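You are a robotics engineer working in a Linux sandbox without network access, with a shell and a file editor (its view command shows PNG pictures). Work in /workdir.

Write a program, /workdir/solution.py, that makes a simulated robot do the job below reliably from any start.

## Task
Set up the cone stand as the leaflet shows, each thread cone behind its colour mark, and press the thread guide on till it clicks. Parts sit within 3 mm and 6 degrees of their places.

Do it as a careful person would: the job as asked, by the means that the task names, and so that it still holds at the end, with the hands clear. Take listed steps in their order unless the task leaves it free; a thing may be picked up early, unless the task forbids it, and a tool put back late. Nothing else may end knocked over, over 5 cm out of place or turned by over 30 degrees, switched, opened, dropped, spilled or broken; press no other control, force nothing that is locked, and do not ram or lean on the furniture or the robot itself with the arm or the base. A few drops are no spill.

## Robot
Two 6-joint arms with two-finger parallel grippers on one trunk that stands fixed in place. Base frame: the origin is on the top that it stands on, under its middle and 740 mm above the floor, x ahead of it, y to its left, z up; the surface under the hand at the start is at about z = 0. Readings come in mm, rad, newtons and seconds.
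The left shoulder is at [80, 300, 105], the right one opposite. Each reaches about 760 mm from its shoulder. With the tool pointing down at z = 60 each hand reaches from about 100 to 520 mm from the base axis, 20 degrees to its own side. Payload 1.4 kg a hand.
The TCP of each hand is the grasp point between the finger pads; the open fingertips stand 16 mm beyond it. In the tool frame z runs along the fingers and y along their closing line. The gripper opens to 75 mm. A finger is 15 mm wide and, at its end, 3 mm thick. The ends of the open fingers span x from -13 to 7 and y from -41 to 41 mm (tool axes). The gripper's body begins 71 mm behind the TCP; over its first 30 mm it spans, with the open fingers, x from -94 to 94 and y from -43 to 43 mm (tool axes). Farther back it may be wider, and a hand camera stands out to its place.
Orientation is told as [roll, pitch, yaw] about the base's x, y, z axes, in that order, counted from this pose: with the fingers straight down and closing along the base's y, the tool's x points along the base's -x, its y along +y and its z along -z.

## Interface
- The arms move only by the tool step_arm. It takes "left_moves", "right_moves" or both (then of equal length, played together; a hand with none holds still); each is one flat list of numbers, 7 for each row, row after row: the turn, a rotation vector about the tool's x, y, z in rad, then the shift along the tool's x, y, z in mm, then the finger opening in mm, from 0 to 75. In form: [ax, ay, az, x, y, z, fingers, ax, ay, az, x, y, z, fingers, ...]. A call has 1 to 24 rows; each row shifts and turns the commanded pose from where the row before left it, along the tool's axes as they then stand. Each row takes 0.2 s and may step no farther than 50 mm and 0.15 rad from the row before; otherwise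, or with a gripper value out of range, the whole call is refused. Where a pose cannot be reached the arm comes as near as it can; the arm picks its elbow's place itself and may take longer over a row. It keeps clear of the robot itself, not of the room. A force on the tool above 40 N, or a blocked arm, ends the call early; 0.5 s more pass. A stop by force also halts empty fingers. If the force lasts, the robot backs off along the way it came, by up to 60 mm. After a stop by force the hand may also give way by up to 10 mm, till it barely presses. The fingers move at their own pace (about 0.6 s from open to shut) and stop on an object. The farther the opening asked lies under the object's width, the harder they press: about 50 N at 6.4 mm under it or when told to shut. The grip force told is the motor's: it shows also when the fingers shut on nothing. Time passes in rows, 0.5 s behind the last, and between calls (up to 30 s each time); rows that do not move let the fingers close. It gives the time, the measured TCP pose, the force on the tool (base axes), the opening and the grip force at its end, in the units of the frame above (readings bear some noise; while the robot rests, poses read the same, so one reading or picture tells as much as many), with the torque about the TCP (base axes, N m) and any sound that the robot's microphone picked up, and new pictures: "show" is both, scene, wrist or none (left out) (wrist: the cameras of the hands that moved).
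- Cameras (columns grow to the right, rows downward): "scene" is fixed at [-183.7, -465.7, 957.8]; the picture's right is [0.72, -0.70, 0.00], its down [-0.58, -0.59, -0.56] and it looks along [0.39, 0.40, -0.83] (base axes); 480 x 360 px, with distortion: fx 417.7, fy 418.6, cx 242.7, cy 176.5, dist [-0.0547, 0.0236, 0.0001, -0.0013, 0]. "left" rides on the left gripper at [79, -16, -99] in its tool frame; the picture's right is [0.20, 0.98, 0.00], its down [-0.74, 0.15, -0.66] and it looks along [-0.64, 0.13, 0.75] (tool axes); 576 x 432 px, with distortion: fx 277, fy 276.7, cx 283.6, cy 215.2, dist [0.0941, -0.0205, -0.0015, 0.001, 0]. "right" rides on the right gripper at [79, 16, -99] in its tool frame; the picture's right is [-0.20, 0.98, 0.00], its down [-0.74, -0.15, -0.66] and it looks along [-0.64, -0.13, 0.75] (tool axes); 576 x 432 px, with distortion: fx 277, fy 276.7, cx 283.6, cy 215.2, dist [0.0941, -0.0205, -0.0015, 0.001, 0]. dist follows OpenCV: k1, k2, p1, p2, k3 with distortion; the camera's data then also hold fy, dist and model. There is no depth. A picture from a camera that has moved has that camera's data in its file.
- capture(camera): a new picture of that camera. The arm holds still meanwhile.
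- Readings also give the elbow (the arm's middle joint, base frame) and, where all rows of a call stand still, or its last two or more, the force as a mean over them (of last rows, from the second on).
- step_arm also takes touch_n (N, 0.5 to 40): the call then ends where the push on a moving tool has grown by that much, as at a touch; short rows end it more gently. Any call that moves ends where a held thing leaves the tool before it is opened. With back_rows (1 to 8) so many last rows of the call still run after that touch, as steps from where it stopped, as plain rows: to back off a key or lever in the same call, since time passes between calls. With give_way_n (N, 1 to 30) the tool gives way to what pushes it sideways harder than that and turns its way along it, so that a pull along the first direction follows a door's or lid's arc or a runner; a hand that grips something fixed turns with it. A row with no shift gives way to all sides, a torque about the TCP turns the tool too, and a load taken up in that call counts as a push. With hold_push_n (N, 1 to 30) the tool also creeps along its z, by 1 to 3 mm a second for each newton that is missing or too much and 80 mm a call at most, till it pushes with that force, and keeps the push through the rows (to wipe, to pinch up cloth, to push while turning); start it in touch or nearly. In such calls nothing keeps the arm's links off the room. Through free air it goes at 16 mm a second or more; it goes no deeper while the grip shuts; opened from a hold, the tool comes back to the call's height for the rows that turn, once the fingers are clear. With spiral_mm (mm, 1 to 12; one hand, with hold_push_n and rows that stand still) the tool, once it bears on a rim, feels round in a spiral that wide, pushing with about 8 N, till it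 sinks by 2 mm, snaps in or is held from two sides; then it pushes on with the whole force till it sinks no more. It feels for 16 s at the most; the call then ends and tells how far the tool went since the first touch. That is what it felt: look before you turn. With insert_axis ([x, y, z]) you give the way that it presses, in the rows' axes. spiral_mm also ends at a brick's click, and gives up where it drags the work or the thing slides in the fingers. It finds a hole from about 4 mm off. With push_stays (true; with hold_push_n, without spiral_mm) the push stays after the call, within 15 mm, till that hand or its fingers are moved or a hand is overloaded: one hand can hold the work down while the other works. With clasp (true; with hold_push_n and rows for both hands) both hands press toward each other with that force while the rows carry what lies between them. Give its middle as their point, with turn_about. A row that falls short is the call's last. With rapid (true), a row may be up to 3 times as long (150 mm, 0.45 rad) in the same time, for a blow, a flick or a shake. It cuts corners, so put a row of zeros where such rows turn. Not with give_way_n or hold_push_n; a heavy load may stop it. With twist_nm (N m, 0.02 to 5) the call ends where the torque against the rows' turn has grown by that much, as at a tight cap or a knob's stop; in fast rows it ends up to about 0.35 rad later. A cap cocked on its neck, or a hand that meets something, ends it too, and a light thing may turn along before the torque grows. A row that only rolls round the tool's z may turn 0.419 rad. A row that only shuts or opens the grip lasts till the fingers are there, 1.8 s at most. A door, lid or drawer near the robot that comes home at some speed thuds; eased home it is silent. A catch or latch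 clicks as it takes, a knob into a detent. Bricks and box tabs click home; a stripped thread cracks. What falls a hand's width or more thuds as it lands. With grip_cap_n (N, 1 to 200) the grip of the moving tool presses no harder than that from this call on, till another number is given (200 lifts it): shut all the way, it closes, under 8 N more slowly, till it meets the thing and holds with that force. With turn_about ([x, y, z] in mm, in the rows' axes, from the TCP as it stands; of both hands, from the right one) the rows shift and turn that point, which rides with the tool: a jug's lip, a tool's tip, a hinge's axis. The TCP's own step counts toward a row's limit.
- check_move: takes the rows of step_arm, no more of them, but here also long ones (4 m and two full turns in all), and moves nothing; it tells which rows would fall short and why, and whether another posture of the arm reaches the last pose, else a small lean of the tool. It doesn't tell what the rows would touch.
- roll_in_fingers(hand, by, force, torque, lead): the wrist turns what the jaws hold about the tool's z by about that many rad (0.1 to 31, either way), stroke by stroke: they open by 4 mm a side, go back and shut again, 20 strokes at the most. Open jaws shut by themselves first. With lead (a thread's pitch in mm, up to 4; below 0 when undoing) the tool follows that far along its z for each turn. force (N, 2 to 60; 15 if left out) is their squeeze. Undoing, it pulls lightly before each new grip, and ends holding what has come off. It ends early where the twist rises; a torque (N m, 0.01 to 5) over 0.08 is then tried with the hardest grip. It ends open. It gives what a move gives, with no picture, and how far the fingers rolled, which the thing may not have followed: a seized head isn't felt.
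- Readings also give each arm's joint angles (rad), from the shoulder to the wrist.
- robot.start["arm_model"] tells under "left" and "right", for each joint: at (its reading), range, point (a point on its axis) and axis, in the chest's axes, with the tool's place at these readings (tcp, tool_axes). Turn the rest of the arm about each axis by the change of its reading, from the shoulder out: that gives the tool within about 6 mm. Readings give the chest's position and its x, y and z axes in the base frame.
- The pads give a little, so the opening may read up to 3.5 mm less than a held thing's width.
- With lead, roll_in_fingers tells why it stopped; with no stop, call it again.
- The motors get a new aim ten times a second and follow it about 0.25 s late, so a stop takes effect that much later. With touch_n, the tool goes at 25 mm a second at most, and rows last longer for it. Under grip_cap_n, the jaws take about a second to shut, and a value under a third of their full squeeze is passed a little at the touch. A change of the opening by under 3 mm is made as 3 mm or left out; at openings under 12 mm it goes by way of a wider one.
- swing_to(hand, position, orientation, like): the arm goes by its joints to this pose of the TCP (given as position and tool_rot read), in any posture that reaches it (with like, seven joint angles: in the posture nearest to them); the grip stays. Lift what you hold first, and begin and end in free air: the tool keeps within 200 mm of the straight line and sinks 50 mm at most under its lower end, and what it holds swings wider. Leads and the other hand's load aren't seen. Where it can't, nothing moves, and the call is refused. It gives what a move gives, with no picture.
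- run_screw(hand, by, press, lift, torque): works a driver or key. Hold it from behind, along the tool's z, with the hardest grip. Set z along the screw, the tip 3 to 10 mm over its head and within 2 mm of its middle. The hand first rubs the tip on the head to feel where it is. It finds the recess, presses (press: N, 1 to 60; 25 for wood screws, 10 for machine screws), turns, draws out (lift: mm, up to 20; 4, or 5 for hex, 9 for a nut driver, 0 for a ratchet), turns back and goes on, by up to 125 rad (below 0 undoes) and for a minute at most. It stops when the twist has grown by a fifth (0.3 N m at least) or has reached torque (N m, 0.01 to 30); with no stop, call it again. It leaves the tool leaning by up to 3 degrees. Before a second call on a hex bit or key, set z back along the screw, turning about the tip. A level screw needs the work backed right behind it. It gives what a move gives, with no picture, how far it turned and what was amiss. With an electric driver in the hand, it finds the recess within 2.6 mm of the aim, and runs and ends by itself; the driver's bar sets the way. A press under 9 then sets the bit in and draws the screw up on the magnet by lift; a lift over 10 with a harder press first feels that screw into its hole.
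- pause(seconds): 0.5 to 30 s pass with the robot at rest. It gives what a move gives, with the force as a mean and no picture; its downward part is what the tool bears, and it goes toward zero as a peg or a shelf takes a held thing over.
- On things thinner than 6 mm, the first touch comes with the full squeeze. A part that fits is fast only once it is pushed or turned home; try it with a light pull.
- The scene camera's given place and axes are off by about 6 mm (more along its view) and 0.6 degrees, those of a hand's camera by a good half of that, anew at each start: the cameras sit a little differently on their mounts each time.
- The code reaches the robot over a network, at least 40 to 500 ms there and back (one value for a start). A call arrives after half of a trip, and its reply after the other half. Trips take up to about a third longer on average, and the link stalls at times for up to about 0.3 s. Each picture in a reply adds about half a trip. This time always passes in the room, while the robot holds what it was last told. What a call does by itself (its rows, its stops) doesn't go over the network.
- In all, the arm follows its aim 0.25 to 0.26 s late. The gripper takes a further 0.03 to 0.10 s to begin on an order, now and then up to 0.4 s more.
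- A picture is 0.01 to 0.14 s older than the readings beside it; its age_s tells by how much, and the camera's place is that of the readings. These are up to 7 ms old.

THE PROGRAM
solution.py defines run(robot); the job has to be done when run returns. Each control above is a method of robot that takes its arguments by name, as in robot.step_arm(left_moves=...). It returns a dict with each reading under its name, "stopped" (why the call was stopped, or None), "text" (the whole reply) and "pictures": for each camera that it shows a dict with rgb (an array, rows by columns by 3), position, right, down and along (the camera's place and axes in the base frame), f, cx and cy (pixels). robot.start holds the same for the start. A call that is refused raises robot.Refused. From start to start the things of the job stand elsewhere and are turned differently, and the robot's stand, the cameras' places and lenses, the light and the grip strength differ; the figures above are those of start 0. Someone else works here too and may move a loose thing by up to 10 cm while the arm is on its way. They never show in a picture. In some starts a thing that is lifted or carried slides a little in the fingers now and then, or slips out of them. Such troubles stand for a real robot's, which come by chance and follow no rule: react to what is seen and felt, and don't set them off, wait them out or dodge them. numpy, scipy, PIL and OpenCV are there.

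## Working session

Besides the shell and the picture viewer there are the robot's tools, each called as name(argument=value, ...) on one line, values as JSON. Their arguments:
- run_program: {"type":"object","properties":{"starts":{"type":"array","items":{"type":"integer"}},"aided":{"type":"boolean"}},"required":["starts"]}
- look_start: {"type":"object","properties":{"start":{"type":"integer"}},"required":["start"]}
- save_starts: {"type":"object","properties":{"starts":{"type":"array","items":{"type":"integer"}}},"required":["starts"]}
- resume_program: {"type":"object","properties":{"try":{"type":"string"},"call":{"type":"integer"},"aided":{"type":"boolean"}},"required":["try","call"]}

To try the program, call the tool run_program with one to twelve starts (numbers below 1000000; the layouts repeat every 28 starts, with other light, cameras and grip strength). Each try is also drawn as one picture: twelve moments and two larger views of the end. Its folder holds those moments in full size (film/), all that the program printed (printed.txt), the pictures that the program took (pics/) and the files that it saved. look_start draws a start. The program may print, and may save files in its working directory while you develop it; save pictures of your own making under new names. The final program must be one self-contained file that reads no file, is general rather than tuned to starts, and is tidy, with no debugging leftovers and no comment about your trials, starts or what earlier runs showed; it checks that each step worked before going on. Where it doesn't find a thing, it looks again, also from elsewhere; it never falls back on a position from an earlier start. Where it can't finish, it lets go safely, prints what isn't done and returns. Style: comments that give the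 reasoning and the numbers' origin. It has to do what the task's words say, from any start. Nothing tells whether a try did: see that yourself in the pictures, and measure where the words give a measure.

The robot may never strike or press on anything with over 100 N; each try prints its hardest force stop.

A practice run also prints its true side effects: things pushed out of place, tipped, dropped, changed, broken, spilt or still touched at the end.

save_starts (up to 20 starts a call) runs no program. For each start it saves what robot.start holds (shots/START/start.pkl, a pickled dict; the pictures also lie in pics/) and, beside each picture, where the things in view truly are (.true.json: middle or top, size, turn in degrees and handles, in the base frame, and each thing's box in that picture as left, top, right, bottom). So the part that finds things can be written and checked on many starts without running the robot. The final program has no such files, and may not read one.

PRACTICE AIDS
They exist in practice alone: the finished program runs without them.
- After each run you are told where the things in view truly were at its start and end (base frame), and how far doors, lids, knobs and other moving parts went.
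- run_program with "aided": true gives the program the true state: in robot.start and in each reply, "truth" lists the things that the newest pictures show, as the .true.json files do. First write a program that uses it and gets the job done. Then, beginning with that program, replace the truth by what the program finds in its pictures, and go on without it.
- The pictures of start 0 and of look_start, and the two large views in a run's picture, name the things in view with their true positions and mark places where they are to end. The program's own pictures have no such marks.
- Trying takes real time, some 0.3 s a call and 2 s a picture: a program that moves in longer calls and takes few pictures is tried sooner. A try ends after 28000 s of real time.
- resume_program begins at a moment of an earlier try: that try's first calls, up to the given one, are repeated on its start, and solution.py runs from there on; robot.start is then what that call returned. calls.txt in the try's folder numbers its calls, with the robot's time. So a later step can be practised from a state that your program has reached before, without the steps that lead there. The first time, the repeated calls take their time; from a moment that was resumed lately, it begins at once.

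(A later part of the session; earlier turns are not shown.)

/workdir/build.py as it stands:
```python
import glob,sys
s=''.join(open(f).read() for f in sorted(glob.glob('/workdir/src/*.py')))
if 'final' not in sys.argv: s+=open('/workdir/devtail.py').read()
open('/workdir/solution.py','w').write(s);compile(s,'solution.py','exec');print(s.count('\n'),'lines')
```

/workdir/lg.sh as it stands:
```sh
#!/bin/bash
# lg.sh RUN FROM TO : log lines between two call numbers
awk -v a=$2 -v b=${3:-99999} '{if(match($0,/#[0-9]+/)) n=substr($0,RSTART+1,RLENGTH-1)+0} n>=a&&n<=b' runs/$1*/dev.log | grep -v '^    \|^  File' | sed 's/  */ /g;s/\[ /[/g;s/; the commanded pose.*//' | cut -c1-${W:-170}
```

```bash
cd /workdir && W=170 ./lg.sh 043_start343 60 110; echo ...; W=170 ./lg.sh 043_start343 172 212; echo ....; W=170 ./lg.sh 043_start342 85 125; echo ...; W=170 ./lg.sh 043_start345 630; grep '^cal\|^survey' runs/043_start345/dev.log | cut -c1-150 | head
```

```text
survey #65 37 sightings cost 60 mounts 0.94 0.99 [-1. -0.2 0.1 -0.3 -0.2 -1.4] [-0.9 0.1 0.7 1.6 0.8 -1.2]
stock #65 20 views 9s missing []
== #65 232s felt pad [250. 48. 12.] -> [132. 0. 12.] right cost 0.9 tilt 18 0.1s
 see #71 v1 pad d[0.8 0.4 -0.3] 1.0deg s0.84 n53 at [250.3 48.5 11.8] 
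 appr #75 short 0.0 miss [0.8 0.3 -0.2] [0.2 -0.2 0. ] F [-0.8, 0.2, 0.8]
 grip #76 50.1 12.6
 grip #77 46.5 4.9
 see #79 v1 pad d[-4.9 -5.5 -13.8] 10.7deg s0.46 n38 at [246.2 41. 23.6] FAIL SLIPFIT
!! #79 Setback: the felt pad is not where it was
stock #101 5 views 1s missing []
== #101 343s felt pad [249. 48. 12.] -> [132. 0. 12.] right cost 1.1 tilt 18 0.1s
 see #104 v1 pad d[0.5 -0.5 0.4] 0.9deg s0.70 n45 at [250. 47.5 11.9] 
 appr #108 short 0.0 miss [-1.2 0.1 -0.8] [-0.2 0.1 0.1] F [-0.1, -1.1, 0.6]
 grip #109 49.2 5.5
 grip #110 49.2 4.4
...
 see #172 v2 base d[-0.2 -0.2 0.1] 0.2deg s0.96 n454 | pad d[0.7 -0.1 -0.5] 0.4deg s0.97 n67 rel [53.8 0.8 11.4] [-0.3 0.5] 
== #172 468s felt pad [253. 201. 11.] -> [-54. 0. 12.] right cost 1.1 tilt 24 0.1s
 see #178 v1 pad d[2.1 -0.1 1.2] 0.3deg s0.82 n50 at [255.2 200.5 12. ] 
 appr #182 short 0.0 miss [-1.3 0.1 0.8] [-0.4 0. -0.1] F [-2.0, -7.1, -0.7]
 grip #183 49.5 9.4
 grip #184 46.5 5.4
 see #186 v1 pad d[-4.2 -5.7 -19.7] 9.6deg s0.40 n33 at [251.3 194.5 21.6] FAIL SLIPFIT
!! #186 Setback: the felt pad is not where it was
stock #205 4 views 1s missing []
== #205 555s felt pad [255. 200. 10.] -> [-54. 0. 12.] left cost 1.0 tilt 23 0.1s
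 see #211 v1 pad d[-0. -2.7 1.8] 1.3deg s0.93 n56 at [254.6 196.9 12.3] 
....
 appr #85 short 0.0 miss [0.2 0.1 0.3] [0.1 -0. 0. ] F [0.0, -0.3, 1.0]
 #86 r 5r [242.7 -293.3 88.7] F [-0.2, 1.9, 2.0] w 49.2 4.4 {'touch_n': 10.0} stopped in row 5 (right hand): the held thing left the tool
 sink #87 ahead 1.5 of 17.3 F [-0.4, -0.5, 1.2]
 see #89 v2 base d[-0.5 0.1 -0.3] 0.2deg s0.90 n360 | pad d[-0.3 -0.1 0.2] 0.1deg s0.75 n55 rel [132. -0.2 71.9] [0.2 0. ] 
 #90 r 16r [242.5 -293.3 57.9] F [1.3, 0.8, 1.5] w 49.2 4.1 {'touch_n': 10.0} stopped in row 8 (right hand): the held thing left the tool
 #91 r 9r [242.6 -293.2 33.5] F [0.1, 1.0, 1.1] w 49.2 4.2 {'touch_n': 10.0} stopped in row 8 (right hand): the held thing left the tool
 #92 r 3r [242.4 -292.7 30.5] F [-0.3, 0.8, 0.2] w 49.2 4.3 {'touch_n': 10.0} stopped in row 3 (right hand): the held thing left the tool
 #93 r 2r [242.5 -293.1 30.5] F [-0.7, -0.2, 0.6] w 49.2 4.7 {'touch_n': 10.0} stopped in row 2 (right hand): the held thing left the tool
 #94 r 2r [242.5 -292.7 30.5] F [-0.1, -0.5, -0.2] w 49.2 4.6 {'touch_n': 10.0} stopped in row 2 (right hand): the held thing left the tool
 #95 r 2r [242.6 -292.6 30.5] F [0.6, -0.5, -1.1] w 49.2 4.3 {'touch_n': 10.0} stopped in row 2 (right hand): the held thing left the tool
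 #96 r 2r [242.7 -292.7 30.5] F [0.6, 0.3, 0.6] w 49.2 4.4 {'touch_n': 10.0} stopped in row 2 (right hand): the held thing left the tool
 #97 r 2r [242.6 -292.5 30.4] F [0.1, 0.6, 0.5] w 49.2 4.0 {'touch_n': 10.0} stopped in row 2 (right hand): the held thing left the tool
 #98 r 2r [242.6 -292.6 30.5] F [-0.1, 0.4, -0.4] w 49.2 4.0 {'touch_n': 10.0} stopped in row 2 (right hand): the held thing left the tool
 #99 r 2r [242.7 -293. 30.5] F [-0.5, 0.4, 0.2] w 49.2 4.3 {'touch_n': 10.0} stopped in row 2 (right hand): the held thing left the tool
 #100 r 2r [242.7 -293. 30.4] F [0.4, 0.3, -0.5] w 49.2 4.0 {'touch_n': 10.0} stopped in row 2 (right hand): the held thing left the tool
 #101 r 2r [242.7 -292.6 30.4] F [0.3, 0.2, 0.3] w 49.2 4.0 {'touch_n': 10.0} stopped in row 2 (right hand): the held thing left the tool
!! #101 Setback: the right arm stopped in row 2 (right hand): the held thing left the tool
 #104 r 19r [242.9 -291.9 43.3] F [0.4, -1.8, -2.9] w 49.2 4.0 stopped in row 4 (right hand): the held thing left the tool
 #105 r 17r [242.9 -291.8 83.4] F [-1.4, 0.4, -2.6] w 49.2 4.1 stopped in row 9 (right hand): the held thing left the tool
 see #107 v1 pad d[0.7 0.3 -0.4] 0.5deg s0.97 n54 at [242.9 -293.9 106.8] 
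 watcher True 0.3s
 see #116 v2 base d[0.7 -1.5 -0.6] 0.2deg s0.94 n185 | pad d[0.3 -0.1 -0.3] 0.5deg s0.95 n72 rel [128.3 -2. 109.2] [1.2 -0.1] 
 appr #118 short 0.0 miss [-0.3 0.3 -0.1] [-0. 0.2 -0.2] F [0.3, 0.6, 1.1]
 see #120 v2 base d[0. 0.6 -0. ] 0.1deg s0.94 n198 | pad d[0. 0. -0.] 0.2deg s0.96 n70 rel [132.1 -1.6 96.6] [0.3 0.1] 
 appr #123 short 0.0 miss [0.1 0.4 -0.7] [-0. -0.1 -0. ] F [0.5, -0.1, 0.3]
 #124 r 5r [240. -290. 87.3] F [0.7, -0.1, 1.9] w 49.2 4.1 {'touch_n': 10.0} stopped in row 5 (right hand): the held thing left the tool
 sink #125 ahead 1.9 of 16.3 F [0.7, 2.2, 1.7]
...
 see #639 v2 base d[-3.2 -2.3 -2. ] 0.6deg s0.92 n619 | guide d[0.6 0.1 -1.3] 2.2deg s0.83 n261 rel [-0.5 2.4 190.7] [-0.2 1.6] 
 flank ('left', 'tilt 35', 'yaw 15')
 see #646 v1 guide d[2.5 2.8 -0.5] 4.4deg s0.88 n126 at [179. -127.3 191.5] 
 appr #650 short 0.0 miss [-0.5 -0.3 0. ] [-0. -0. 0.] F [0.4, -0.9, 1.5]
 check #653 upright False left 3
 see #662 v2 base d[3.1 0.8 -0.5] 0.4deg s0.90 n307 | guide d[1.1 0.8 -0.8] 0.7deg s0.82 n178 rel [-0.1 -0.8 189.7] [0.3 0.8] 
 check #662 upright True left 2
!! #669 Done.
real 2088 s cpu 128 s calls 669
cal #22 r base [ 176.1 -125.4    0.9] y-71.6 l0.3 s0.96 n167 -> cost 12 {12} [ 176.6 -125.6    0. ] 2.4s
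cal #24 r base [ 170.8 -128.1   -0.5] y-71.2 l0.3 s0.97 n232 -> cost 25 {12} [ 173.6 -127.2    0. ] 0.7s
cal #26 r base [ 173.4 -123.8   -0.8] y-71.4 l0.6 s0.91 n202 -> cost 30 {12} [ 174.  -126.7   -0. ] 0.5s
cal #28 r base [ 174.2 -125.3    2.5] y-71.2 l0.9 s0.93 n268 -> cost 37 {12} [ 172.8 -126.5   -0. ] 0.5s
cal #31 r yellow thread cone [ 394.9 -414.8    8.4] y-32.2 l1.2 s0.75 n50 -> cost 60 {12} [ 391.2 -412.8    7.6] 0.9s
cal #31 r green thread cone [ 274.3 -475.4    8.3] y-28.5 l0.8 s1.00 n68 -> cost 64 {12} [ 273.2 -473.4    7.8] 1.4s
cal #31 r red thread cone [ 366.3 -507.7    6.5] y-13.6 l0.2 s0.71 n47 -> cost 65 {12} [ 365.2 -506.6    7. ] 1.6s
cal #31 r blue thread cone [ 303.7 -383.9    8.6] y-38.6 l0.3 s1.00 n83 -> cost 66 {12} [ 304.  -383.3    8. ] 1.2s
cal #33 r yellow thread cone [ 396.5 -413.9    8.3] y2.5 l0.5 s1.00 n70 -> cost 74 {12} [ 395.4 -413.2    6.3] 1.3s
cal #33 r green thread cone [ 273.8 -472.2    7.3] y-42.0 l0.4 s1.00 n70 -> cost 76 {12} [ 273.6 -472.8    7.9] 0.8s
```

```bash
cd /workdir && python3 build.py final && python3 unused.py; wc solution.py; diff solution.py bak/final042.py; grep -n "def follow" -A75 solution.py
```

```text
2124 lines
unused [('run', 2115)]
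attrs []
undefined set()
  2124  15218 117144 solution.py
174c174
< SIDES, WIDE_OPEN = ("left", "right"), 75.0
---
> WIDE_OPEN = 75.0
294,297d293
<     def feels_load(self, side):
<         """Whether a hand's fingers press on something, by this arm's last reply; shut on nothing, they press too."""
<         return self.reply[side + "_opening"] > 1.5 and self.reply[side + "_gripper_force"] > 1
< 
300c296
<         return self.feels_load(self.side)
---
>         return self.width > 1.5 and self.reply[self.side + "_gripper_force"] > 1
412,413c408,409
<             # Felt that gives way in either hand is at times taken for lost. Then the fingers still press on it.
<             if "left the tool" not in stopped or not any(map(self.feels_load, SIDES)):
---
>             # Felt that gives way is at times taken for lost. Then the fingers still press on it.
>             if "left the tool" not in stopped or not self.holding:
1760c1756
<         self.arms = [Arm(robot, side) for side in SIDES]
---
>         self.arms = [Arm(robot, side) for side in ("left", "right")]
406:    def follow(self, path, **options):
407-        """Goes through these joint angles; tells whether a touch that was asked for ended that early."""
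408-        for _ in range(12):
409-            stopped = self.play(self.steps_along(path), **options)
410-            if not stopped or (options and "left the tool" not in stopped):
411-                return bool(stopped)
412-            # Felt that gives way in either hand is at times taken for lost. Then the fingers still press on it.
413-            if "left the tool" not in stopped or not any(map(self.feels_load, SIDES)):
414-                break
415-            path = path[norm(path - self.q).argmin():]
416-        raise Trouble(f"the {self.side} arm {stopped}")
417-
418-    def slide(self, goal, pace=12.0, **options):
419-        """Goes straight to a tool pose, `pace` mm a row."""
420-        step = step_between(self.tool, goal)
421-        count = int((norm(step[3:]) + 150 * norm(step[:3])) / pace) + 1
422-        return self.follow(self.angles_for(between(self.tool, goal, count)), **options)
423-
424-    def approach(self, goal, way, within=1.0):
425-        """Comes to a tool pose along the direction `way`; returns how far short of it the hand was held up.
426-
427-        A joint at rest sticks and then jumps, but one that keeps going one way keeps a steady lag. So the rest of
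428-        the way is halved again and again, and each step makes up for the one before.
429-        """
430-        lost = 0.0
431-        for _ in range(10):
432-            miss = where(goal) - where(self.tool)
433-            rest = miss @ way
434-            if rest < -2 or (rest < 1.5 and norm(miss - rest * way) < within):
435-                break
436-            aim = shifted(goal, -max(0, rest / 2 - 2) * way)
437-            stopped = self.slide(aim, 3.5, touch_n=TOUCH)
438-            lost += DEAD_BAND if stopped else (where(aim) - where(self.tool)) @ way
439-            if lost > 1.9 * DEAD_BAND:
440-                return (where(goal) - where(self.tool)) @ way
441-        return 0.0
442-
443-    def sink(self, depth, force=TOUCH):
444-        """Goes straight down from where the tool is, till it bears on something.
445-
446-        Returns how far the command has then gone ahead of the tool, which a flat hand's soft wrist may let grow to
447-        centimetres. A stop at a touch takes that back by itself.
448-        """
449-        goal, ahead = where(self.tool)[2] - depth, 0.0
450-        for _ in range(12):       # friction may hold the tool back or pass for a touch, but not twice at one place
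451-            before = where(self.tool)
452-            stopped = self.slide(shifted(self.tool, (goal - before[2]) * UP), 4.0, touch_n=force)
453-            moved, rest = where(self.tool) - before, where(self.tool)[2] - goal
454-            ahead = 0.0 if stopped else ahead + rest
455-            if -moved[2] < max(2, norm(moved[:2])) or rest < 4:      # a hand that is held up also swerves
456-                break
457-        return ahead
458-
459-    def yielding(self, q):
460-        """How far each joint gives way, for each newton with which the fingertips press straight down."""
461-        heights = apply(self.tool_at(q[..., None, :] + 1e-4 * np.eye(7, 6, -1)), FINGERTIP)[..., 2]
462-        return (heights[..., :1] - heights[..., 1:]) / 1e-4 / STIFFNESS
463-
464-    def press(self, done):
465-        """Presses down on what the fingertips touch, 3 N more at a time, till done() holds; then eases off.
466-
467-        A command that merely went down would also push sideways, since the wrist is softer than the arm. So each
468-        joint's command goes ahead by just what that joint will give way.
469-        """
470-        ramp = self.chain.tool(self.chain.angles(self.reading) + np.outer(np.arange(HARDEST_PUSH + 1), self.yielding(self.q)))
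471-        for level in range(3, HARDEST_PUSH + 1, 3):
472-            if self.play(step_between(ramp[level - 3:level], ramp[level - 2:level + 1])):
473-                raise Trouble(f"the {self.side} arm {self.reply['stopped']}")
474-            force = np.array(self.reply[self.side + "_force"])
475-            if done() or force[2] > HARDEST_PUSH - 3 or force[2] < 0.6 * level - 4 or norm(force[:2]) > 8:
476-                break
477-        self.play(step_between(ramp[level:0:-1], ramp[level - 1::-1]))
478-
479-    def fingers(self, opening, **options):
480-        self.opening = float(min(opening, WIDE_OPEN))
481-        self.play([np.zeros(6)] * 3, **options)
```

run_program(starts=[346,347,348,349,350,351,352,353,354,355,356,357])

```text
start 346: the program ran to its end; ended at 1414 s after 614 calls; force stops 0; side effects: none; picture: runs/044_start346/film.png
truly, at the start (base frame, mm): cone stand base middle [307.0, -148.0, 42.0], turned 85.0 degrees; flat mast middle [421.0, 111.0, 106.0], turned -84.0 degrees; felt pad middle [254.0, 247.0, 19.0], turned -84.0 degrees; cone holder middle [337.0, 179.0, 29.0], turned -84.0 degrees; yellow thread cone middle [403.0, -455.0, 61.0], turned -81.0 degrees; felt pad middle [262.0, 171.0, 19.0], turned -84.0 degrees; cone holder middle [345.0, 103.0, 29.0], turned -84.0 degrees; green thread cone middle [323.0, -565.0, 61.0], turned -81.0 degrees; cone holder middle [458.0, 272.0, 25.0], turned -15.0 degrees; red thread cone middle [418.0, -550.0, 61.0], turned -81.0 degrees; felt pad middle [329.0, 255.0, 19.0], turned -84.0 degrees; cone holder middle [465.0, 179.0, 25.0], turned 59.0 degrees; blue thread cone middle [308.0, -470.0, 61.0], turned -81.0 degrees; thread guide middle [434.0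, -176.0, 22.0], turned 90.0 degrees; pad and holder board middle [337.0, 179.0, 17.0], turned -84.0 degrees; guide rest middle [414.0, -150.0, 14.0], turned -90.0 degrees
truly, at the end (base frame, mm): cone stand base middle [307.0, -148.0, 42.0], turned 85.0 degrees; flat mast middle [307.0, -148.0, 110.0], turned -95.0 degrees; felt pad middle [294.0, -279.0, 16.0], turned -169.0 degrees; yellow thread cone middle [296.0, -279.0, 73.0], turned -54.0 degrees; felt pad middle [302.0, -202.0, 16.0], turned -139.0 degrees; green thread cone middle [303.0, -202.0, 73.0], turned -17.0 degrees; felt pad middle [312.0, -94.0, 16.0], turned -81.0 degrees; red thread cone middle [313.0, -92.0, 73.0], turned -12.0 degrees; blue thread cone middle [318.0, -16.0, 73.0], turned 15.0 degrees; thread guide middle [307.0, -148.0, 204.0], turned 84.0 degrees; thread cone board middle [363.0, -510.0, 12.0], turned -81.0 degrees; folded teal t-shirt middle [306.0, 626.0, 30.0], turned -89.0 degrees; folded teal t-shirt middle [312.0, 631.0, 10.0], turned -91.0 degrees; pad and holder board middle [338.0, 179.0, 17.0], turned -84.0 degrees
Done.

start 347: the program ran to its end; ended at 1385 s after 646 calls; force stops 0; side effects: none; picture: runs/044_start347/film.png
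truly, at the start (base frame, mm): cone stand base middle [243.0, -169.0, 42.0], turned -87.0 degrees; flat mast middle [365.0, 105.0, 106.0], turned -86.0 degrees; cone holder middle [285.0, 176.0, 29.0], turned -86.0 degrees; yellow thread cone middle [359.0, -440.0, 61.0], turned -96.0 degrees; felt pad middle [209.0, 171.0, 19.0], turned -86.0 degrees; cone holder middle [312.0, 52.0, 26.0], turned -89.0 degrees; felt pad middle [214.0, 95.0, 19.0], turned -86.0 degrees; cone holder middle [413.0, 158.0, 25.0], turned 40.0 degrees; red thread cone middle [349.0, -535.0, 61.0], turned -96.0 degrees; cone holder middle [347.0, 157.0, 29.0], turned -68.0 degrees; blue thread cone middle [264.0, -429.0, 61.0], turned -96.0 degrees; thread guide middle [326.0, -141.0, 10.0], turned 91.0 degrees; guide rest middle [379.0, -165.0, 14.0], turned -91.0 degrees; pad and holder board middle [285.0, 176.0, 17.0], turned -86.0 degrees; cone stand leaflet middle [576.0, -184.0, 133.0], turned -87.0 degrees; thread cone board middle [306.0, -482.0, 12.0], turned -96.0 degrees
truly, at the end (base frame, mm): cone stand base middle [243.0, -169.0, 42.0], turned -87.0 degrees; flat mast middle [243.0, -169.0, 110.0], turned -87.0 degrees; felt pad middle [250.0, -301.0, 16.0], turned 153.0 degrees; felt pad middle [247.0, -223.0, 16.0], turned -101.0 degrees; green thread cone middle [241.0, -116.0, 73.0], turned -6.0 degrees; felt pad middle [240.0, -115.0, 16.0], turned -87.0 degrees; red thread cone middle [247.0, -223.0, 73.0], turned -33.0 degrees; blue thread cone middle [251.0, -301.0, 73.0], turned -61.0 degrees; thread guide middle [243.0, -169.0, 204.0], turned -87.0 degrees; thread cone board middle [306.0, -482.0, 12.0], turned -96.0 degrees; pad and holder board middle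 [285.0, 176.0, 17.0], turned -86.0 degrees; guide rest middle [379.0, -165.0, 14.0], turned -91.0 degrees
Setback: no thread guide is to be seen that can be brought to its place
Done.

start 348: the program ran to its end; ended at 1696 s after 706 calls; force stops 0; side effects: none; picture: runs/044_start348/film.png
truly, at the start (base frame, mm): cone stand base middle [309.0, -200.0, 42.0], turned -91.0 degrees; flat mast middle [425.0, 49.0, 106.0], turned -90.0 degrees; felt pad middle [273.0, 201.0, 19.0], turned -90.0 degrees; cone holder middle [349.0, 125.0, 29.0], turned -90.0 degrees; yellow thread cone middle [401.0, -464.0, 61.0], turned -81.0 degrees; felt pad middle [273.0, 125.0, 19.0], turned -90.0 degrees; cone holder middle [366.0, 2.0, 26.0], turned -56.0 degrees; felt pad middle [273.0, 49.0, 19.0], turned -90.0 degrees; cone holder middle [575.0, 141.0, 21.0], turned 129.0 degrees; red thread cone middle [416.0, -559.0, 61.0], turned -81.0 degrees; felt pad middle [349.0, 201.0, 19.0], turned -90.0 degrees; cone holder middle [444.0, -3.0, 25.0], turned -33.0 degrees; blue thread cone middle [306.0, -479.0, 61.0], turned -81.0 degrees; thread guide middle [413.0, -207.0, 22.0], turned -91.0 degrees; guide rest middle [413.0, -207.0, 14.0], turned -91.0 degrees; pad and holder board middle [349.0, 125.0, 17.0], turned -90.0 degrees
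truly, at the end (base frame, mm): cone stand base middle [309.0, -200.0, 42.0], turned -91.0 degrees; flat mast middle [309.0, -200.0, 110.0], turned -91.0 degrees; felt pad middle [308.0, -254.0, 16.0], turned -134.0 degrees; yellow thread cone middle [312.0, -67.0, 73.0], turned -19.0 degrees; felt pad middle [309.0, -145.0, 16.0], turned -105.0 degrees; green thread cone middle [311.0, -145.0, 73.0], turned -2.0 degrees; felt pad middle [308.0, -331.0, 16.0], turned 166.0 degrees; red thread cone middle [310.0, -254.0, 73.0], turned -25.0 degrees; felt pad middle [310.0, -68.0, 16.0], turned -120.0 degrees; blue thread cone middle [309.0, -331.0, 73.0], turned -54.0 degrees; thread guide middle [309.0, -200.0, 204.0], turned -91.0 degrees; thread cone board middle [361.0, -519.0, 12.0], turned -81.0 degrees; guide rest middle [412.0, -208.0, 14.0], turned -91.0 degrees; pad and holder board middle [348.0, 126.0, 17.0], turned -90.0 degrees
Done.

start 349: the program ran to its end; ended at 1497 s after 624 calls; force stops 0; side effects: none; picture: runs/044_start349/film.png
truly, at the start (base frame, mm): cone stand base middle [230.0, -203.0, 42.0], turned -94.0 degrees; flat mast middle [374.0, 60.0, 106.0], turned -88.0 degrees; felt pad middle [216.0, 206.0, 19.0], turned -88.0 degrees; cone holder middle [422.0, 69.0, 26.0], turned 11.0 degrees; yellow thread cone middle [327.0, -473.0, 61.0], turned -100.0 degrees; felt pad middle [219.0, 130.0, 19.0], turned -88.0 degrees; cone holder middle [326.0, 40.0, 29.0], turned -171.0 degrees; green thread cone middle [217.0, -552.0, 61.0], turned -100.0 degrees; felt pad middle [222.0, 55.0, 19.0], turned -88.0 degrees; cone holder middle [368.0, 212.0, 29.0], turned -88.0 degrees; red thread cone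 middle [311.0, -568.0, 61.0], turned -100.0 degrees; felt pad middle [292.0, 209.0, 19.0], turned -88.0 degrees; cone holder middle [419.0, 136.0, 26.0], turned 168.0 degrees; thread guide middle [380.0, -169.0, 22.0], turned -87.0 degrees; cone stand leaflet middle [552.0, -217.0, 133.0], turned -88.0 degrees; guide rest middle [380.0, -169.0, 14.0], turned -87.0 degrees
truly, at the end (base frame, mm): cone stand base middle [230.0, -203.0, 42.0], turned -94.0 degrees; flat mast middle [230.0, -203.0, 110.0], turned -94.0 degrees; felt pad middle [221.0, -334.0, 16.0], turned -124.0 degrees; yellow thread cone middle [239.0, -69.0, 73.0], turned -14.0 degrees; felt pad middle [226.0, -257.0, 16.0], turned 162.0 degrees; green thread cone middle [233.0, -148.0, 73.0], turned -8.0 degrees; felt pad middle [233.0, -149.0, 16.0], turned -121.0 degrees; red thread cone middle [226.0, -256.0, 73.0], turned -49.0 degrees; felt pad middle [239.0, -71.0, 16.0], turned -142.0 degrees; blue thread cone middle [221.0, -334.0, 73.0], turned -88.0 degrees; thread guide middle [229.0, -203.0, 204.0], turned -94.0 degrees; thread cone board middle [272.0, -513.0, 12.0], turned -100.0 degrees; guide rest middle [376.0, -169.0, 14.0], turned -87.0 degrees; pad and holder board middle [296.0, 129.0, 17.0], turned -89.0 degrees; cone stand leaflet middle [552.0, -217.0, 133.0], turned -88.0 degrees
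Done.

start 350: the program ran to its end; ended at 1248 s after 628 calls; force stops 0; side effects: none; picture: runs/044_start350/film.png
truly, at the start (base frame, mm): cone stand base middle [304.0, -148.0, 42.0], turned -84.0 degrees; flat mast middle [416.0, 111.0, 106.0], turned -85.0 degrees; felt pad middle [252.0, 250.0, 19.0], turned -85.0 degrees; cone holder middle [334.0, 180.0, 29.0], turned -85.0 degrees; yellow thread cone middle [383.0, -474.0, 61.0], turned -106.0 degrees; felt pad middle [259.0, 174.0, 19.0], turned -85.0 degrees; cone holder middle [364.0, 119.0, 29.0], turned -41.0 degrees; green thread cone middle [265.0, -541.0, 61.0], turned -106.0 degrees; felt pad middle [265.0, 98.0, 19.0], turned -85.0 degrees; cone holder middle [404.0, 263.0, 29.0], turned -85.0 degrees; red thread cone middle [358.0, -567.0, 61.0], turned -106.0 degrees; felt pad middle [328.0, 256.0, 19.0], turned -85.0 degrees; cone holder middle [456.0, 187.0, 27.0], turned 5.0 degrees; blue thread cone middle [291.0, -449.0, 61.0], turned -106.0 degrees; thread guide middle [430.0, -102.0, 22.0], turned -90.0 degrees; pad and holder board middle [334.0, 180.0, 17.0], turned -85.0 degrees
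truly, at the end (base frame, mm): cone stand base middle [304.0, -148.0, 42.0], turned -84.0 degrees; flat mast middle [303.0, -148.0, 110.0], turned -84.0 degrees; felt pad middle [318.0, -279.0, 16.0], turned -129.0 degrees; yellow thread cone middle [290.0, -15.0, 73.0], turned -27.0 degrees; felt pad middle [309.0, -201.0, 16.0], turned -129.0 degrees; green thread cone middle [299.0, -93.0, 73.0], turned -10.0 degrees; felt pad middle [298.0, -94.0, 16.0], turned -100.0 degrees; red thread cone middle [311.0, -202.0, 73.0], turned -45.0 degrees; felt pad middle [290.0, -16.0, 16.0], turned -129.0 degrees; cone holder middle [290.0, -16.0, 41.0], turned -48.0 degrees; blue thread cone middle [319.0, -278.0, 73.0], turned -73.0 degrees; thread guide middle [303.0, -148.0, 204.0], turned -84.0 degrees; thread cone board middle [324.0, -508.0, 12.0], turned -106.0 degrees; folded teal t-shirt middle [306.0, 626.0, 30.0], turned -89.0 degrees; folded teal t-shirt middle [312.0, 631.0, 10.0], turned -91.0 degrees; pad and holder board middle [334.0, 180.0, 17.0], turned -85.0 degrees
Done.

start 351: the program ran to its end; ended at 1408 s after 642 calls; force stops 0; side effects: none; picture: runs/044_start351/film.png
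truly, at the start (base frame, mm): cone stand base middle [293.0, -161.0, 42.0], turned -99.0 degrees; flat mast middle [406.0, 110.0, 106.0], turned -92.0 degrees; felt pad middle [261.0, 268.0, 19.0], turned -92.0 degrees; cone holder middle [365.0, 145.0, 29.0], turned -114.0 degrees; yellow thread cone middle [391.0, -447.0, 61.0], turned -100.0 degrees; felt pad middle [258.0, 192.0, 19.0], turned -92.0 degrees; cone holder middle [372.0, 58.0, 25.0], turned -76.0 degrees; green thread cone middle [280.0, -525.0, 61.0], turned -100.0 degrees; felt pad middle [255.0, 116.0, 19.0], turned -92.0 degrees; cone holder middle [472.0, 256.0, 21.0], turned -176.0 degrees; red thread cone middle [375.0, -541.0, 61.0], turned -100.0 degrees; felt pad middle [337.0, 265.0, 19.0], turned -92.0 degrees; cone holder middle [430.0, 59.0, 26.0], turned -98.0 degrees; blue thread cone middle [297.0, -430.0, 61.0], turned -100.0 degrees; thread guide middle [423.0, -205.0, 22.0], turned -94.0 degrees; guide rest middle [423.0, -205.0, 14.0], turned -94.0 degrees
truly, at the end (base frame, mm): cone stand base middle [293.0, -161.0, 42.0], turned -99.0 degrees; flat mast middle [293.0, -161.0, 110.0], turned -99.0 degrees; felt pad middle [301.0, -107.0, 16.0], turned -174.0 degrees; yellow thread cone middle [313.0, -29.0, 73.0], turned -25.0 degrees; felt pad middle [284.0, -214.0, 16.0], turned -158.0 degrees; green thread cone middle [302.0, -106.0, 73.0], turned -21.0 degrees; felt pad middle [272.0, -291.0, 16.0], turned -158.0 degrees; red thread cone middle [285.0, -213.0, 73.0], turned -47.0 degrees; felt pad middle [313.0, -30.0, 16.0], turned -144.0 degrees; blue thread cone middle [274.0, -291.0, 73.0], turned -64.0 degrees; thread guide middle [293.0, -161.0, 204.0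], turned -100.0 degrees; thread cone board middle [336.0, -486.0, 12.0], turned -100.0 degrees; folded teal t-shirt middle [306.0, 626.0, 30.0], turned -89.0 degrees; folded teal t-shirt middle [312.0, 631.0, 10.0], turned -91.0 degrees; pad and holder board middle [333.0, 189.0, 17.0], turned -93.0 degrees; guide rest middle [421.0, -206.0, 14.0], turned -94.0 degrees
Setback: the cone holder is not where it was
Done.

start 352: the program ran to its end; ended at 1312 s after 625 calls; force stops 0; side effects: none; picture: runs/044_start352/film.png
truly, at the start (base frame, mm): cone stand base middle [255.0, -173.0, 42.0], turned -86.0 degrees; flat mast middle [375.0, 99.0, 106.0], turned -90.0 degrees; felt pad middle [223.0, 251.0, 19.0], turned -90.0 degrees; cone holder middle [309.0, 67.0, 29.0], turned -44.0 degrees; yellow thread cone middle [332.0, -457.0, 61.0], turned -84.0 degrees; felt pad middle [223.0, 175.0, 19.0], turned -90.0 degrees; cone holder middle [387.0, 281.0, 29.0], turned -98.0 degrees; green thread cone middle [247.0, -562.0, 61.0], turned -84.0 degrees; felt pad middle [223.0, 99.0, 19.0], turned -90.0 degrees; cone holder middle [396.0, 171.0, 29.0], turned 175.0 degrees; red thread cone middle [342.0, -552.0, 61.0], turned -84.0 degrees; felt pad middle [299.0, 251.0, 19.0], turned -90.0 degrees; cone holder middle [386.0, 50.0, 26.0], turned 70.0 degrees; blue thread cone middle [237.0, -467.0, 61.0], turned -84.0 degrees; thread guide middle [378.0, -201.0, 22.0], turned -105.0 degrees; guide rest middle [378.0, -201.0, 14.0], turned -105.0 degrees
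truly, at the end (base frame, mm): cone stand base middle [255.0, -173.0, 42.0], turned -86.0 degrees; flat mast middle [255.0, -173.0, 110.0], turned -86.0 degrees; felt pad middle [258.0, -226.0, 16.0], turned -105.0 degrees; yellow thread cone middle [247.0, -40.0, 73.0], turned -8.0 degrees; felt pad middle [251.0, -119.0, 16.0], turned -102.0 degrees; green thread cone middle [252.0, -119.0, 73.0], turned 23.0 degrees; felt pad middle [263.0, -304.0, 16.0], turned 169.0 degrees; red thread cone middle [258.0, -225.0, 73.0], turned -21.0 degrees; felt pad middle [246.0, -41.0, 16.0], turned -137.0 degrees; blue thread cone middle [264.0, -303.0, 73.0], turned -36.0 degrees; thread guide middle [255.0, -173.0, 204.0], turned -87.0 degrees; thread cone board middle [290.0, -509.0, 12.0], turned -84.0 degrees; folded teal t-shirt middle [256.0, 626.0, 30.0], turned -89.0 degrees; folded teal t-shirt middle [262.0, 631.0, 10.0], turned -91.0 degrees; pad and holder board middle [298.0, 175.0, 17.0], turned -90.0 degrees; guide rest middle [375.0, -202.0, 14.0], turned -104.0 degrees
Done.

start 353: the program ran to its end; ended at 8610 s after 2851 calls; force stops 2, the hardest at 41 N; side effects: cone guide is still touched; picture: runs/044_start353/film.png
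truly, at the start (base frame, mm): cone stand base middle [239.0, -170.0, 42.0], turned -85.0 degrees; flat mast middle [375.0, 99.0, 106.0], turned -90.0 degrees; felt pad middle [223.0, 251.0, 19.0], turned -90.0 degrees; cone holder middle [299.0, 175.0, 29.0], turned -90.0 degrees; yellow thread cone middle [372.0, -452.0, 61.0], turned -102.0 degrees; felt pad middle [223.0, 175.0, 19.0], turned -90.0 degrees; cone holder middle [292.0, 69.0, 29.0], turned 166.0 degrees; green thread cone middle [257.0, -525.0, 61.0], turned -102.0 degrees; felt pad middle [223.0, 99.0, 19.0], turned -90.0 degrees; cone holder middle [421.0, 243.0, 26.0], turned -125.0 degrees; felt pad middle [299.0, 251.0, 19.0], turned -90.0 degrees; cone holder middle [400.0, 187.0, 29.0], turned 175.0 degrees; blue thread cone middle [278.0, -431.0, 61.0], turned -102.0 degrees; thread guide middle [353.0, -116.0, 22.0], turned 100.0 degrees; pad and holder board middle [299.0, 175.0, 17.0], turned -90.0 degrees; cone stand leaflet middle [553.0, -176.0, 133.0], turned -91.0 degrees
truly, at the end (base frame, mm): cone stand base middle [214.0, 176.0, 42.0], turned -76.0 degrees; flat mast middle [189.0, 162.0, 39.0], turned -99.0 degrees; yellow thread cone middle [183.0, 304.0, 73.0], turned -161.0 degrees; felt pad middle [201.0, 228.0, 16.0], turned -144.0 degrees; green thread cone middle [202.0, 229.0, 73.0], turned 78.0 degrees; felt pad middle [245.0, 48.0, 16.0], turned 178.0 degrees; red thread cone middle [225.0, 123.0, 73.0], turned -38.0 degrees; felt pad middle [182.0, 303.0, 16.0], turned -84.0 degrees; blue thread cone middle [247.0, 49.0, 73.0], turned -78.0 degrees; thread guide middle [100.0, 177.0, 13.0], turned 80.0 degrees; thread cone board middle [314.0, -488.0, 12.0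], turned -102.0 degrees; pad and holder board middle [399.0, 183.0, 17.0], turned -87.0 degrees; guide rest middle [370.0, -122.0, 14.0], turned -84.0 degrees
Setback: the cone holder is not where it was
Setback: the thread guide did not click
Setback: no thread guide is to be seen that can be brought to its place
Setback: the base is not to be seen
Setback: the right arm stopped in row 24 (right hand): the force on the tool passed its limit at 41 N (the readings are from after the stop); the commanded pose is now the measured one
Setback: the base is not to be seen
Setback: the base is not to be seen
Setback: the base is not to be seen
Setback: the left arm stopped in row 16 (left hand): the arm was blocked; the commanded pose is now the measured one
Setback: the base is not to be seen
Setback: the base is not to be seen
Setback: the base is not to be seen
Setback: the base is not to be seen
Setback: the base is not to be seen
Setback: the left arm stopped in row 11 (left hand): the force on the tool passed its limit at 40 N (the readings are from after the stop); the commanded pose is now the measured one
Setback: the base is not to be seen
Setback: the left arm stopped in row 8 (left hand): the held thing left the tool; the commanded pose is now the measured one
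Setback: the base is not to be seen
Setback: the base is not to be seen
Setback: the left arm stopped in row 9 (left hand): the held thing left the tool; the commanded pose is now the measured one
Not done: still to go on are thread guide, and the parts of any later steps.

start 354: the program ran to its end; ended at 1259 s after 600 calls; force stops 0; side effects: none; picture: runs/044_start354/film.png
truly, at the start (base frame, mm): cone stand base middle [261.0, -104.0, 42.0], turned -89.0 degrees; flat mast middle [375.0, 149.0, 106.0], turned -90.0 degrees; felt pad middle [223.0, 301.0, 19.0], turned -90.0 degrees; cone holder middle [318.0, 173.0, 29.0], turned -168.0 degrees; yellow thread cone middle [375.0, -400.0, 61.0], turned -85.0 degrees; felt pad middle [223.0, 225.0, 19.0], turned -90.0 degrees; cone holder middle [292.0, 101.0, 26.0], turned -96.0 degrees; green thread cone middle [287.0, -504.0, 61.0], turned -85.0 degrees; felt pad middle [223.0, 149.0, 19.0], turned -90.0 degrees; cone holder middle [375.0, 301.0, 29.0], turned -90.0 degrees; red thread cone middle [383.0, -495.0, 61.0], turned -85.0 degrees; felt pad middle [299.0, 301.0, 19.0], turned -90.0 degrees; cone holder middle [423.0, 201.0, 26.0], turned 84.0 degrees; blue thread cone middle [277.0, -411.0, 61.0], turned -90.0 degrees; thread guide middle [372.0, -53.0, 22.0], turned -78.0 degrees; thread cone board middle [331.0, -452.0, 12.0], turned -85.0 degrees
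truly, at the end (base frame, mm): cone stand base middle [262.0, -104.0, 42.0], turned -89.0 degrees; flat mast middle [261.0, -105.0, 110.0], turned -89.0 degrees; felt pad middle [260.0, -50.0, 16.0], turned -89.0 degrees; yellow thread cone middle [259.0, 27.0, 73.0], turned -2.0 degrees; felt pad middle [263.0, -159.0, 16.0], turned -118.0 degrees; green thread cone middle [260.0, -50.0, 73.0], turned 6.0 degrees; felt pad middle [264.0, -236.0, 16.0], turned -146.0 degrees; red thread cone middle [263.0, -158.0, 73.0], turned -21.0 degrees; felt pad middle [259.0, 27.0, 16.0], turned -134.0 degrees; cone holder middle [259.0, 27.0, 41.0], turned 37.0 degrees; blue thread cone middle [265.0, -235.0, 73.0], turned -43.0 degrees; thread guide middle [261.0, -105.0, 204.0], turned -89.0 degrees; thread cone board middle [331.0, -452.0, 12.0], turned -85.0 degrees; pad and holder board middle [298.0, 226.0, 17.0], turned -90.0 degrees
Done.

start 355: the program ran to its end; ended at 1424 s after 643 calls; force stops 0; side effects: none; picture: runs/044_start355/film.png
truly, at the start (base frame, mm): cone stand base middle [297.0, -166.0, 42.0], turned -84.0 degrees; flat mast middle [425.0, 99.0, 106.0], turned -90.0 degrees; felt pad middle [273.0, 251.0, 19.0], turned -90.0 degrees; cone holder middle [389.0, 46.0, 25.0], turned -28.0 degrees; yellow thread cone middle [376.0, -443.0, 61.0], turned -103.0 degrees; cone holder middle [361.0, 116.0, 29.0], turned 135.0 degrees; felt pad middle [273.0, 99.0, 19.0], turned -90.0 degrees; cone holder middle [437.0, 303.0, 25.0], turned -169.0 degrees; red thread cone middle [355.0, -537.0, 61.0], turned -103.0 degrees; felt pad middle [349.0, 251.0, 19.0], turned -90.0 degrees; cone holder middle [444.0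, 195.0, 29.0], turned -34.0 degrees; blue thread cone middle [283.0, -422.0, 61.0], turned -103.0 degrees; thread guide middle [434.0, -176.0, 22.0], turned -92.0 degrees; pad and holder board middle [349.0, 175.0, 17.0], turned -90.0 degrees; guide rest middle [434.0, -176.0, 14.0], turned -92.0 degrees; thread cone board middle [319.0, -479.0, 12.0], turned -103.0 degrees
truly, at the end (base frame, mm): cone stand base middle [297.0, -166.0, 42.0], turned -84.0 degrees; flat mast middle [297.0, -167.0, 110.0], turned -84.0 degrees; felt pad middle [310.0, -298.0, 16.0], turned -145.0 degrees; yellow thread cone middle [285.0, -35.0, 73.0], turned -36.0 degrees; felt pad middle [291.0, -113.0, 16.0], turned -115.0 degrees; green thread cone middle [293.0, -113.0, 73.0], turned -28.0 degrees; felt pad middle [302.0, -220.0, 16.0], turned -130.0 degrees; red thread cone middle [304.0, -221.0, 73.0], turned -41.0 degrees; felt pad middle [284.0, -35.0, 16.0], turned -133.0 degrees; blue thread cone middle [311.0, -297.0, 73.0], turned -69.0 degrees; thread guide middle [296.0, -167.0, 204.0], turned -84.0 degrees; thread cone board middle [319.0, -479.0, 12.0], turned -103.0 degrees; folded teal t-shirt middle [306.0, 626.0, 30.0], turned -89.0 degrees; folded teal t-shirt middle [312.0, 631.0, 10.0], turned -91.0 degrees; pad and holder board middle [349.0, 175.0, 17.0], turned -90.0 degrees; guide rest middle [432.0, -177.0, 14.0], turned -92.0 degrees
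Setback: the cone holder is not where it was
Done.

start 356: the program ran to its end; ended at 1333 s after 640 calls; force stops 0; side effects: none; picture: runs/044_start356/film.png
truly, at the start (base frame, mm): cone stand base middle [292.0, -86.0, 42.0], turned -91.0 degrees; flat mast middle [425.0, 149.0, 106.0], turned -90.0 degrees; felt pad middle [273.0, 301.0, 19.0], turned -90.0 degrees; cone holder middle [349.0, 225.0, 29.0], turned -90.0 degrees; yellow thread cone middle [382.0, -365.0, 61.0], turned -80.0 degrees; felt pad middle [273.0, 225.0, 19.0], turned -90.0 degrees; cone holder middle [409.0, 94.0, 25.0], turned 11.0 degrees; green thread cone middle [304.0, -477.0, 61.0], turned -80.0 degrees; cone holder middle [363.0, 166.0, 29.0], turned -70.0 degrees; red thread cone middle [399.0, -460.0, 61.0], turned -80.0 degrees; felt pad middle [349.0, 301.0, 19.0], turned -90.0 degrees; cone holder middle [425.0, 225.0, 29.0], turned -90.0 degrees; blue thread cone middle [287.0, -382.0, 61.0], turned -80.0 degrees; thread guide middle [393.0, -132.0, 22.0], turned -87.0 degrees; pad and holder board middle [349.0, 225.0, 17.0], turned -90.0 degrees; thread cone board middle [343.0, -421.0, 12.0], turned -80.0 degrees
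truly, at the end (base frame, mm): cone stand base middle [292.0, -86.0, 42.0], turned -91.0 degrees; flat mast middle [292.0, -86.0, 110.0], turned -91.0 degrees; felt pad middle [293.0, -32.0, 16.0], turned -149.0 degrees; yellow thread cone middle [295.0, 45.0, 73.0], turned -6.0 degrees; felt pad middle [291.0, -140.0, 16.0], turned -166.0 degrees; green thread cone middle [293.0, -32.0, 73.0], turned 1.0 degrees; felt pad middle [291.0, -218.0, 16.0], turned -150.0 degrees; red thread cone middle [291.0, -138.0, 73.0], turned -19.0 degrees; felt pad middle [293.0, 46.0, 16.0], turned -138.0 degrees; blue thread cone middle [291.0, -217.0, 73.0], turned -43.0 degrees; thread guide middle [292.0, -86.0, 204.0], turned -91.0 degrees; thread cone board middle [343.0, -421.0, 12.0], turned -80.0 degrees; folded teal t-shirt middle [306.0, 676.0, 30.0], turned -89.0 degrees; folded teal t-shirt middle [312.0, 681.0, 10.0], turned -91.0 degrees; pad and holder board middle [348.0, 227.0, 17.0], turned -90.0 degrees; guide rest middle [389.0, -133.0, 14.0], turned -87.0 degrees
Setback: the cone holder is not where it was
Done.

start 357: the program ran to its end; ended at 1270 s after 601 calls; force stops 0; side effects: none; picture: runs/044_start357/film.png
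truly, at the start (base frame, mm): cone stand base middle [303.0, -155.0, 42.0], turned -85.0 degrees; flat mast middle [425.0, 99.0, 106.0], turned -90.0 degrees; felt pad middle [273.0, 251.0, 19.0], turned -90.0 degrees; cone holder middle [370.0, 167.0, 29.0], turned -23.0 degrees; yellow thread cone middle [386.0, -422.0, 61.0], turned -95.0 degrees; felt pad middle [273.0, 175.0, 19.0], turned -90.0 degrees; cone holder middle [340.0, 49.0, 26.0], turned -99.0 degrees; green thread cone middle [282.0, -510.0, 61.0], turned -95.0 degrees; felt pad middle [273.0, 99.0, 19.0], turned -90.0 degrees; cone holder middle [446.0, 268.0, 29.0], turned -57.0 degrees; red thread cone middle [378.0, -518.0, 61.0], turned -95.0 degrees; felt pad middle [349.0, 251.0, 19.0], turned -90.0 degrees; cone holder middle [444.0, 189.0, 29.0], turned -27.0 degrees; blue thread cone middle [290.0, -414.0, 61.0], turned -95.0 degrees; thread guide middle [423.0, -116.0, 22.0], turned -88.0 degrees; pad and holder board middle [349.0, 175.0, 17.0], turned -90.0 degrees
truly, at the end (base frame, mm): cone stand base middle [303.0, -155.0, 42.0], turned -85.0 degrees; flat mast middle [303.0, -156.0, 110.0], turned -85.0 degrees; felt pad middle [315.0, -287.0, 16.0], turned -130.0 degrees; yellow thread cone middle [292.0, -24.0, 73.0], turned -26.0 degrees; felt pad middle [308.0, -209.0, 16.0], turned -129.0 degrees; green thread cone middle [297.0, -101.0, 73.0], turned -15.0 degrees; felt pad middle [299.0, -102.0, 16.0], turned -100.0 degrees; cone holder middle [292.0, -24.0, 41.0], turned -111.0 degrees; red thread cone middle [308.0, -209.0, 73.0], turned -38.0 degrees; felt pad middle [291.0, -24.0, 16.0], turned -145.0 degrees; blue thread cone middle [317.0, -287.0, 73.0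], turned -63.0 degrees; thread guide middle [303.0, -156.0, 204.0], turned -86.0 degrees; thread cone board middle [334.0, -466.0, 12.0], turned -95.0 degrees; folded teal t-shirt middle [306.0, 626.0, 30.0], turned -89.0 degrees; pad and holder board middle [348.0, 175.0, 17.0], turned -90.0 degrees
Done.
```

```bash
cd /workdir && cp solution.py bak/final044.py && cp -r src bak/src14 && ls runs/044_start353 && ls runs/044_start353/pics | wc -l && ls runs/044_start353/film && wc -l runs/044_start353/calls.txt && head -5 runs/044_start353/calls.txt | cut -c1-300
```

```text
calls.txt
film
film.png
pics
printed.txt
solution.py
1666
00_0s.png
01_145s.png
02_390s.png
03_936s.png
04_1430s.png
05_2185s.png
06_3008s.png
07_3937s.png
08_4847s.png
09_5959s.png
10_7329s.png
11_8610s.png
2851 runs/044_start353/calls.txt
1 2.5 s step_arm
2 4.9 s step_arm
3 7.5 s step_arm
4 9.7 s step_arm
5 13.7 s step_arm
```

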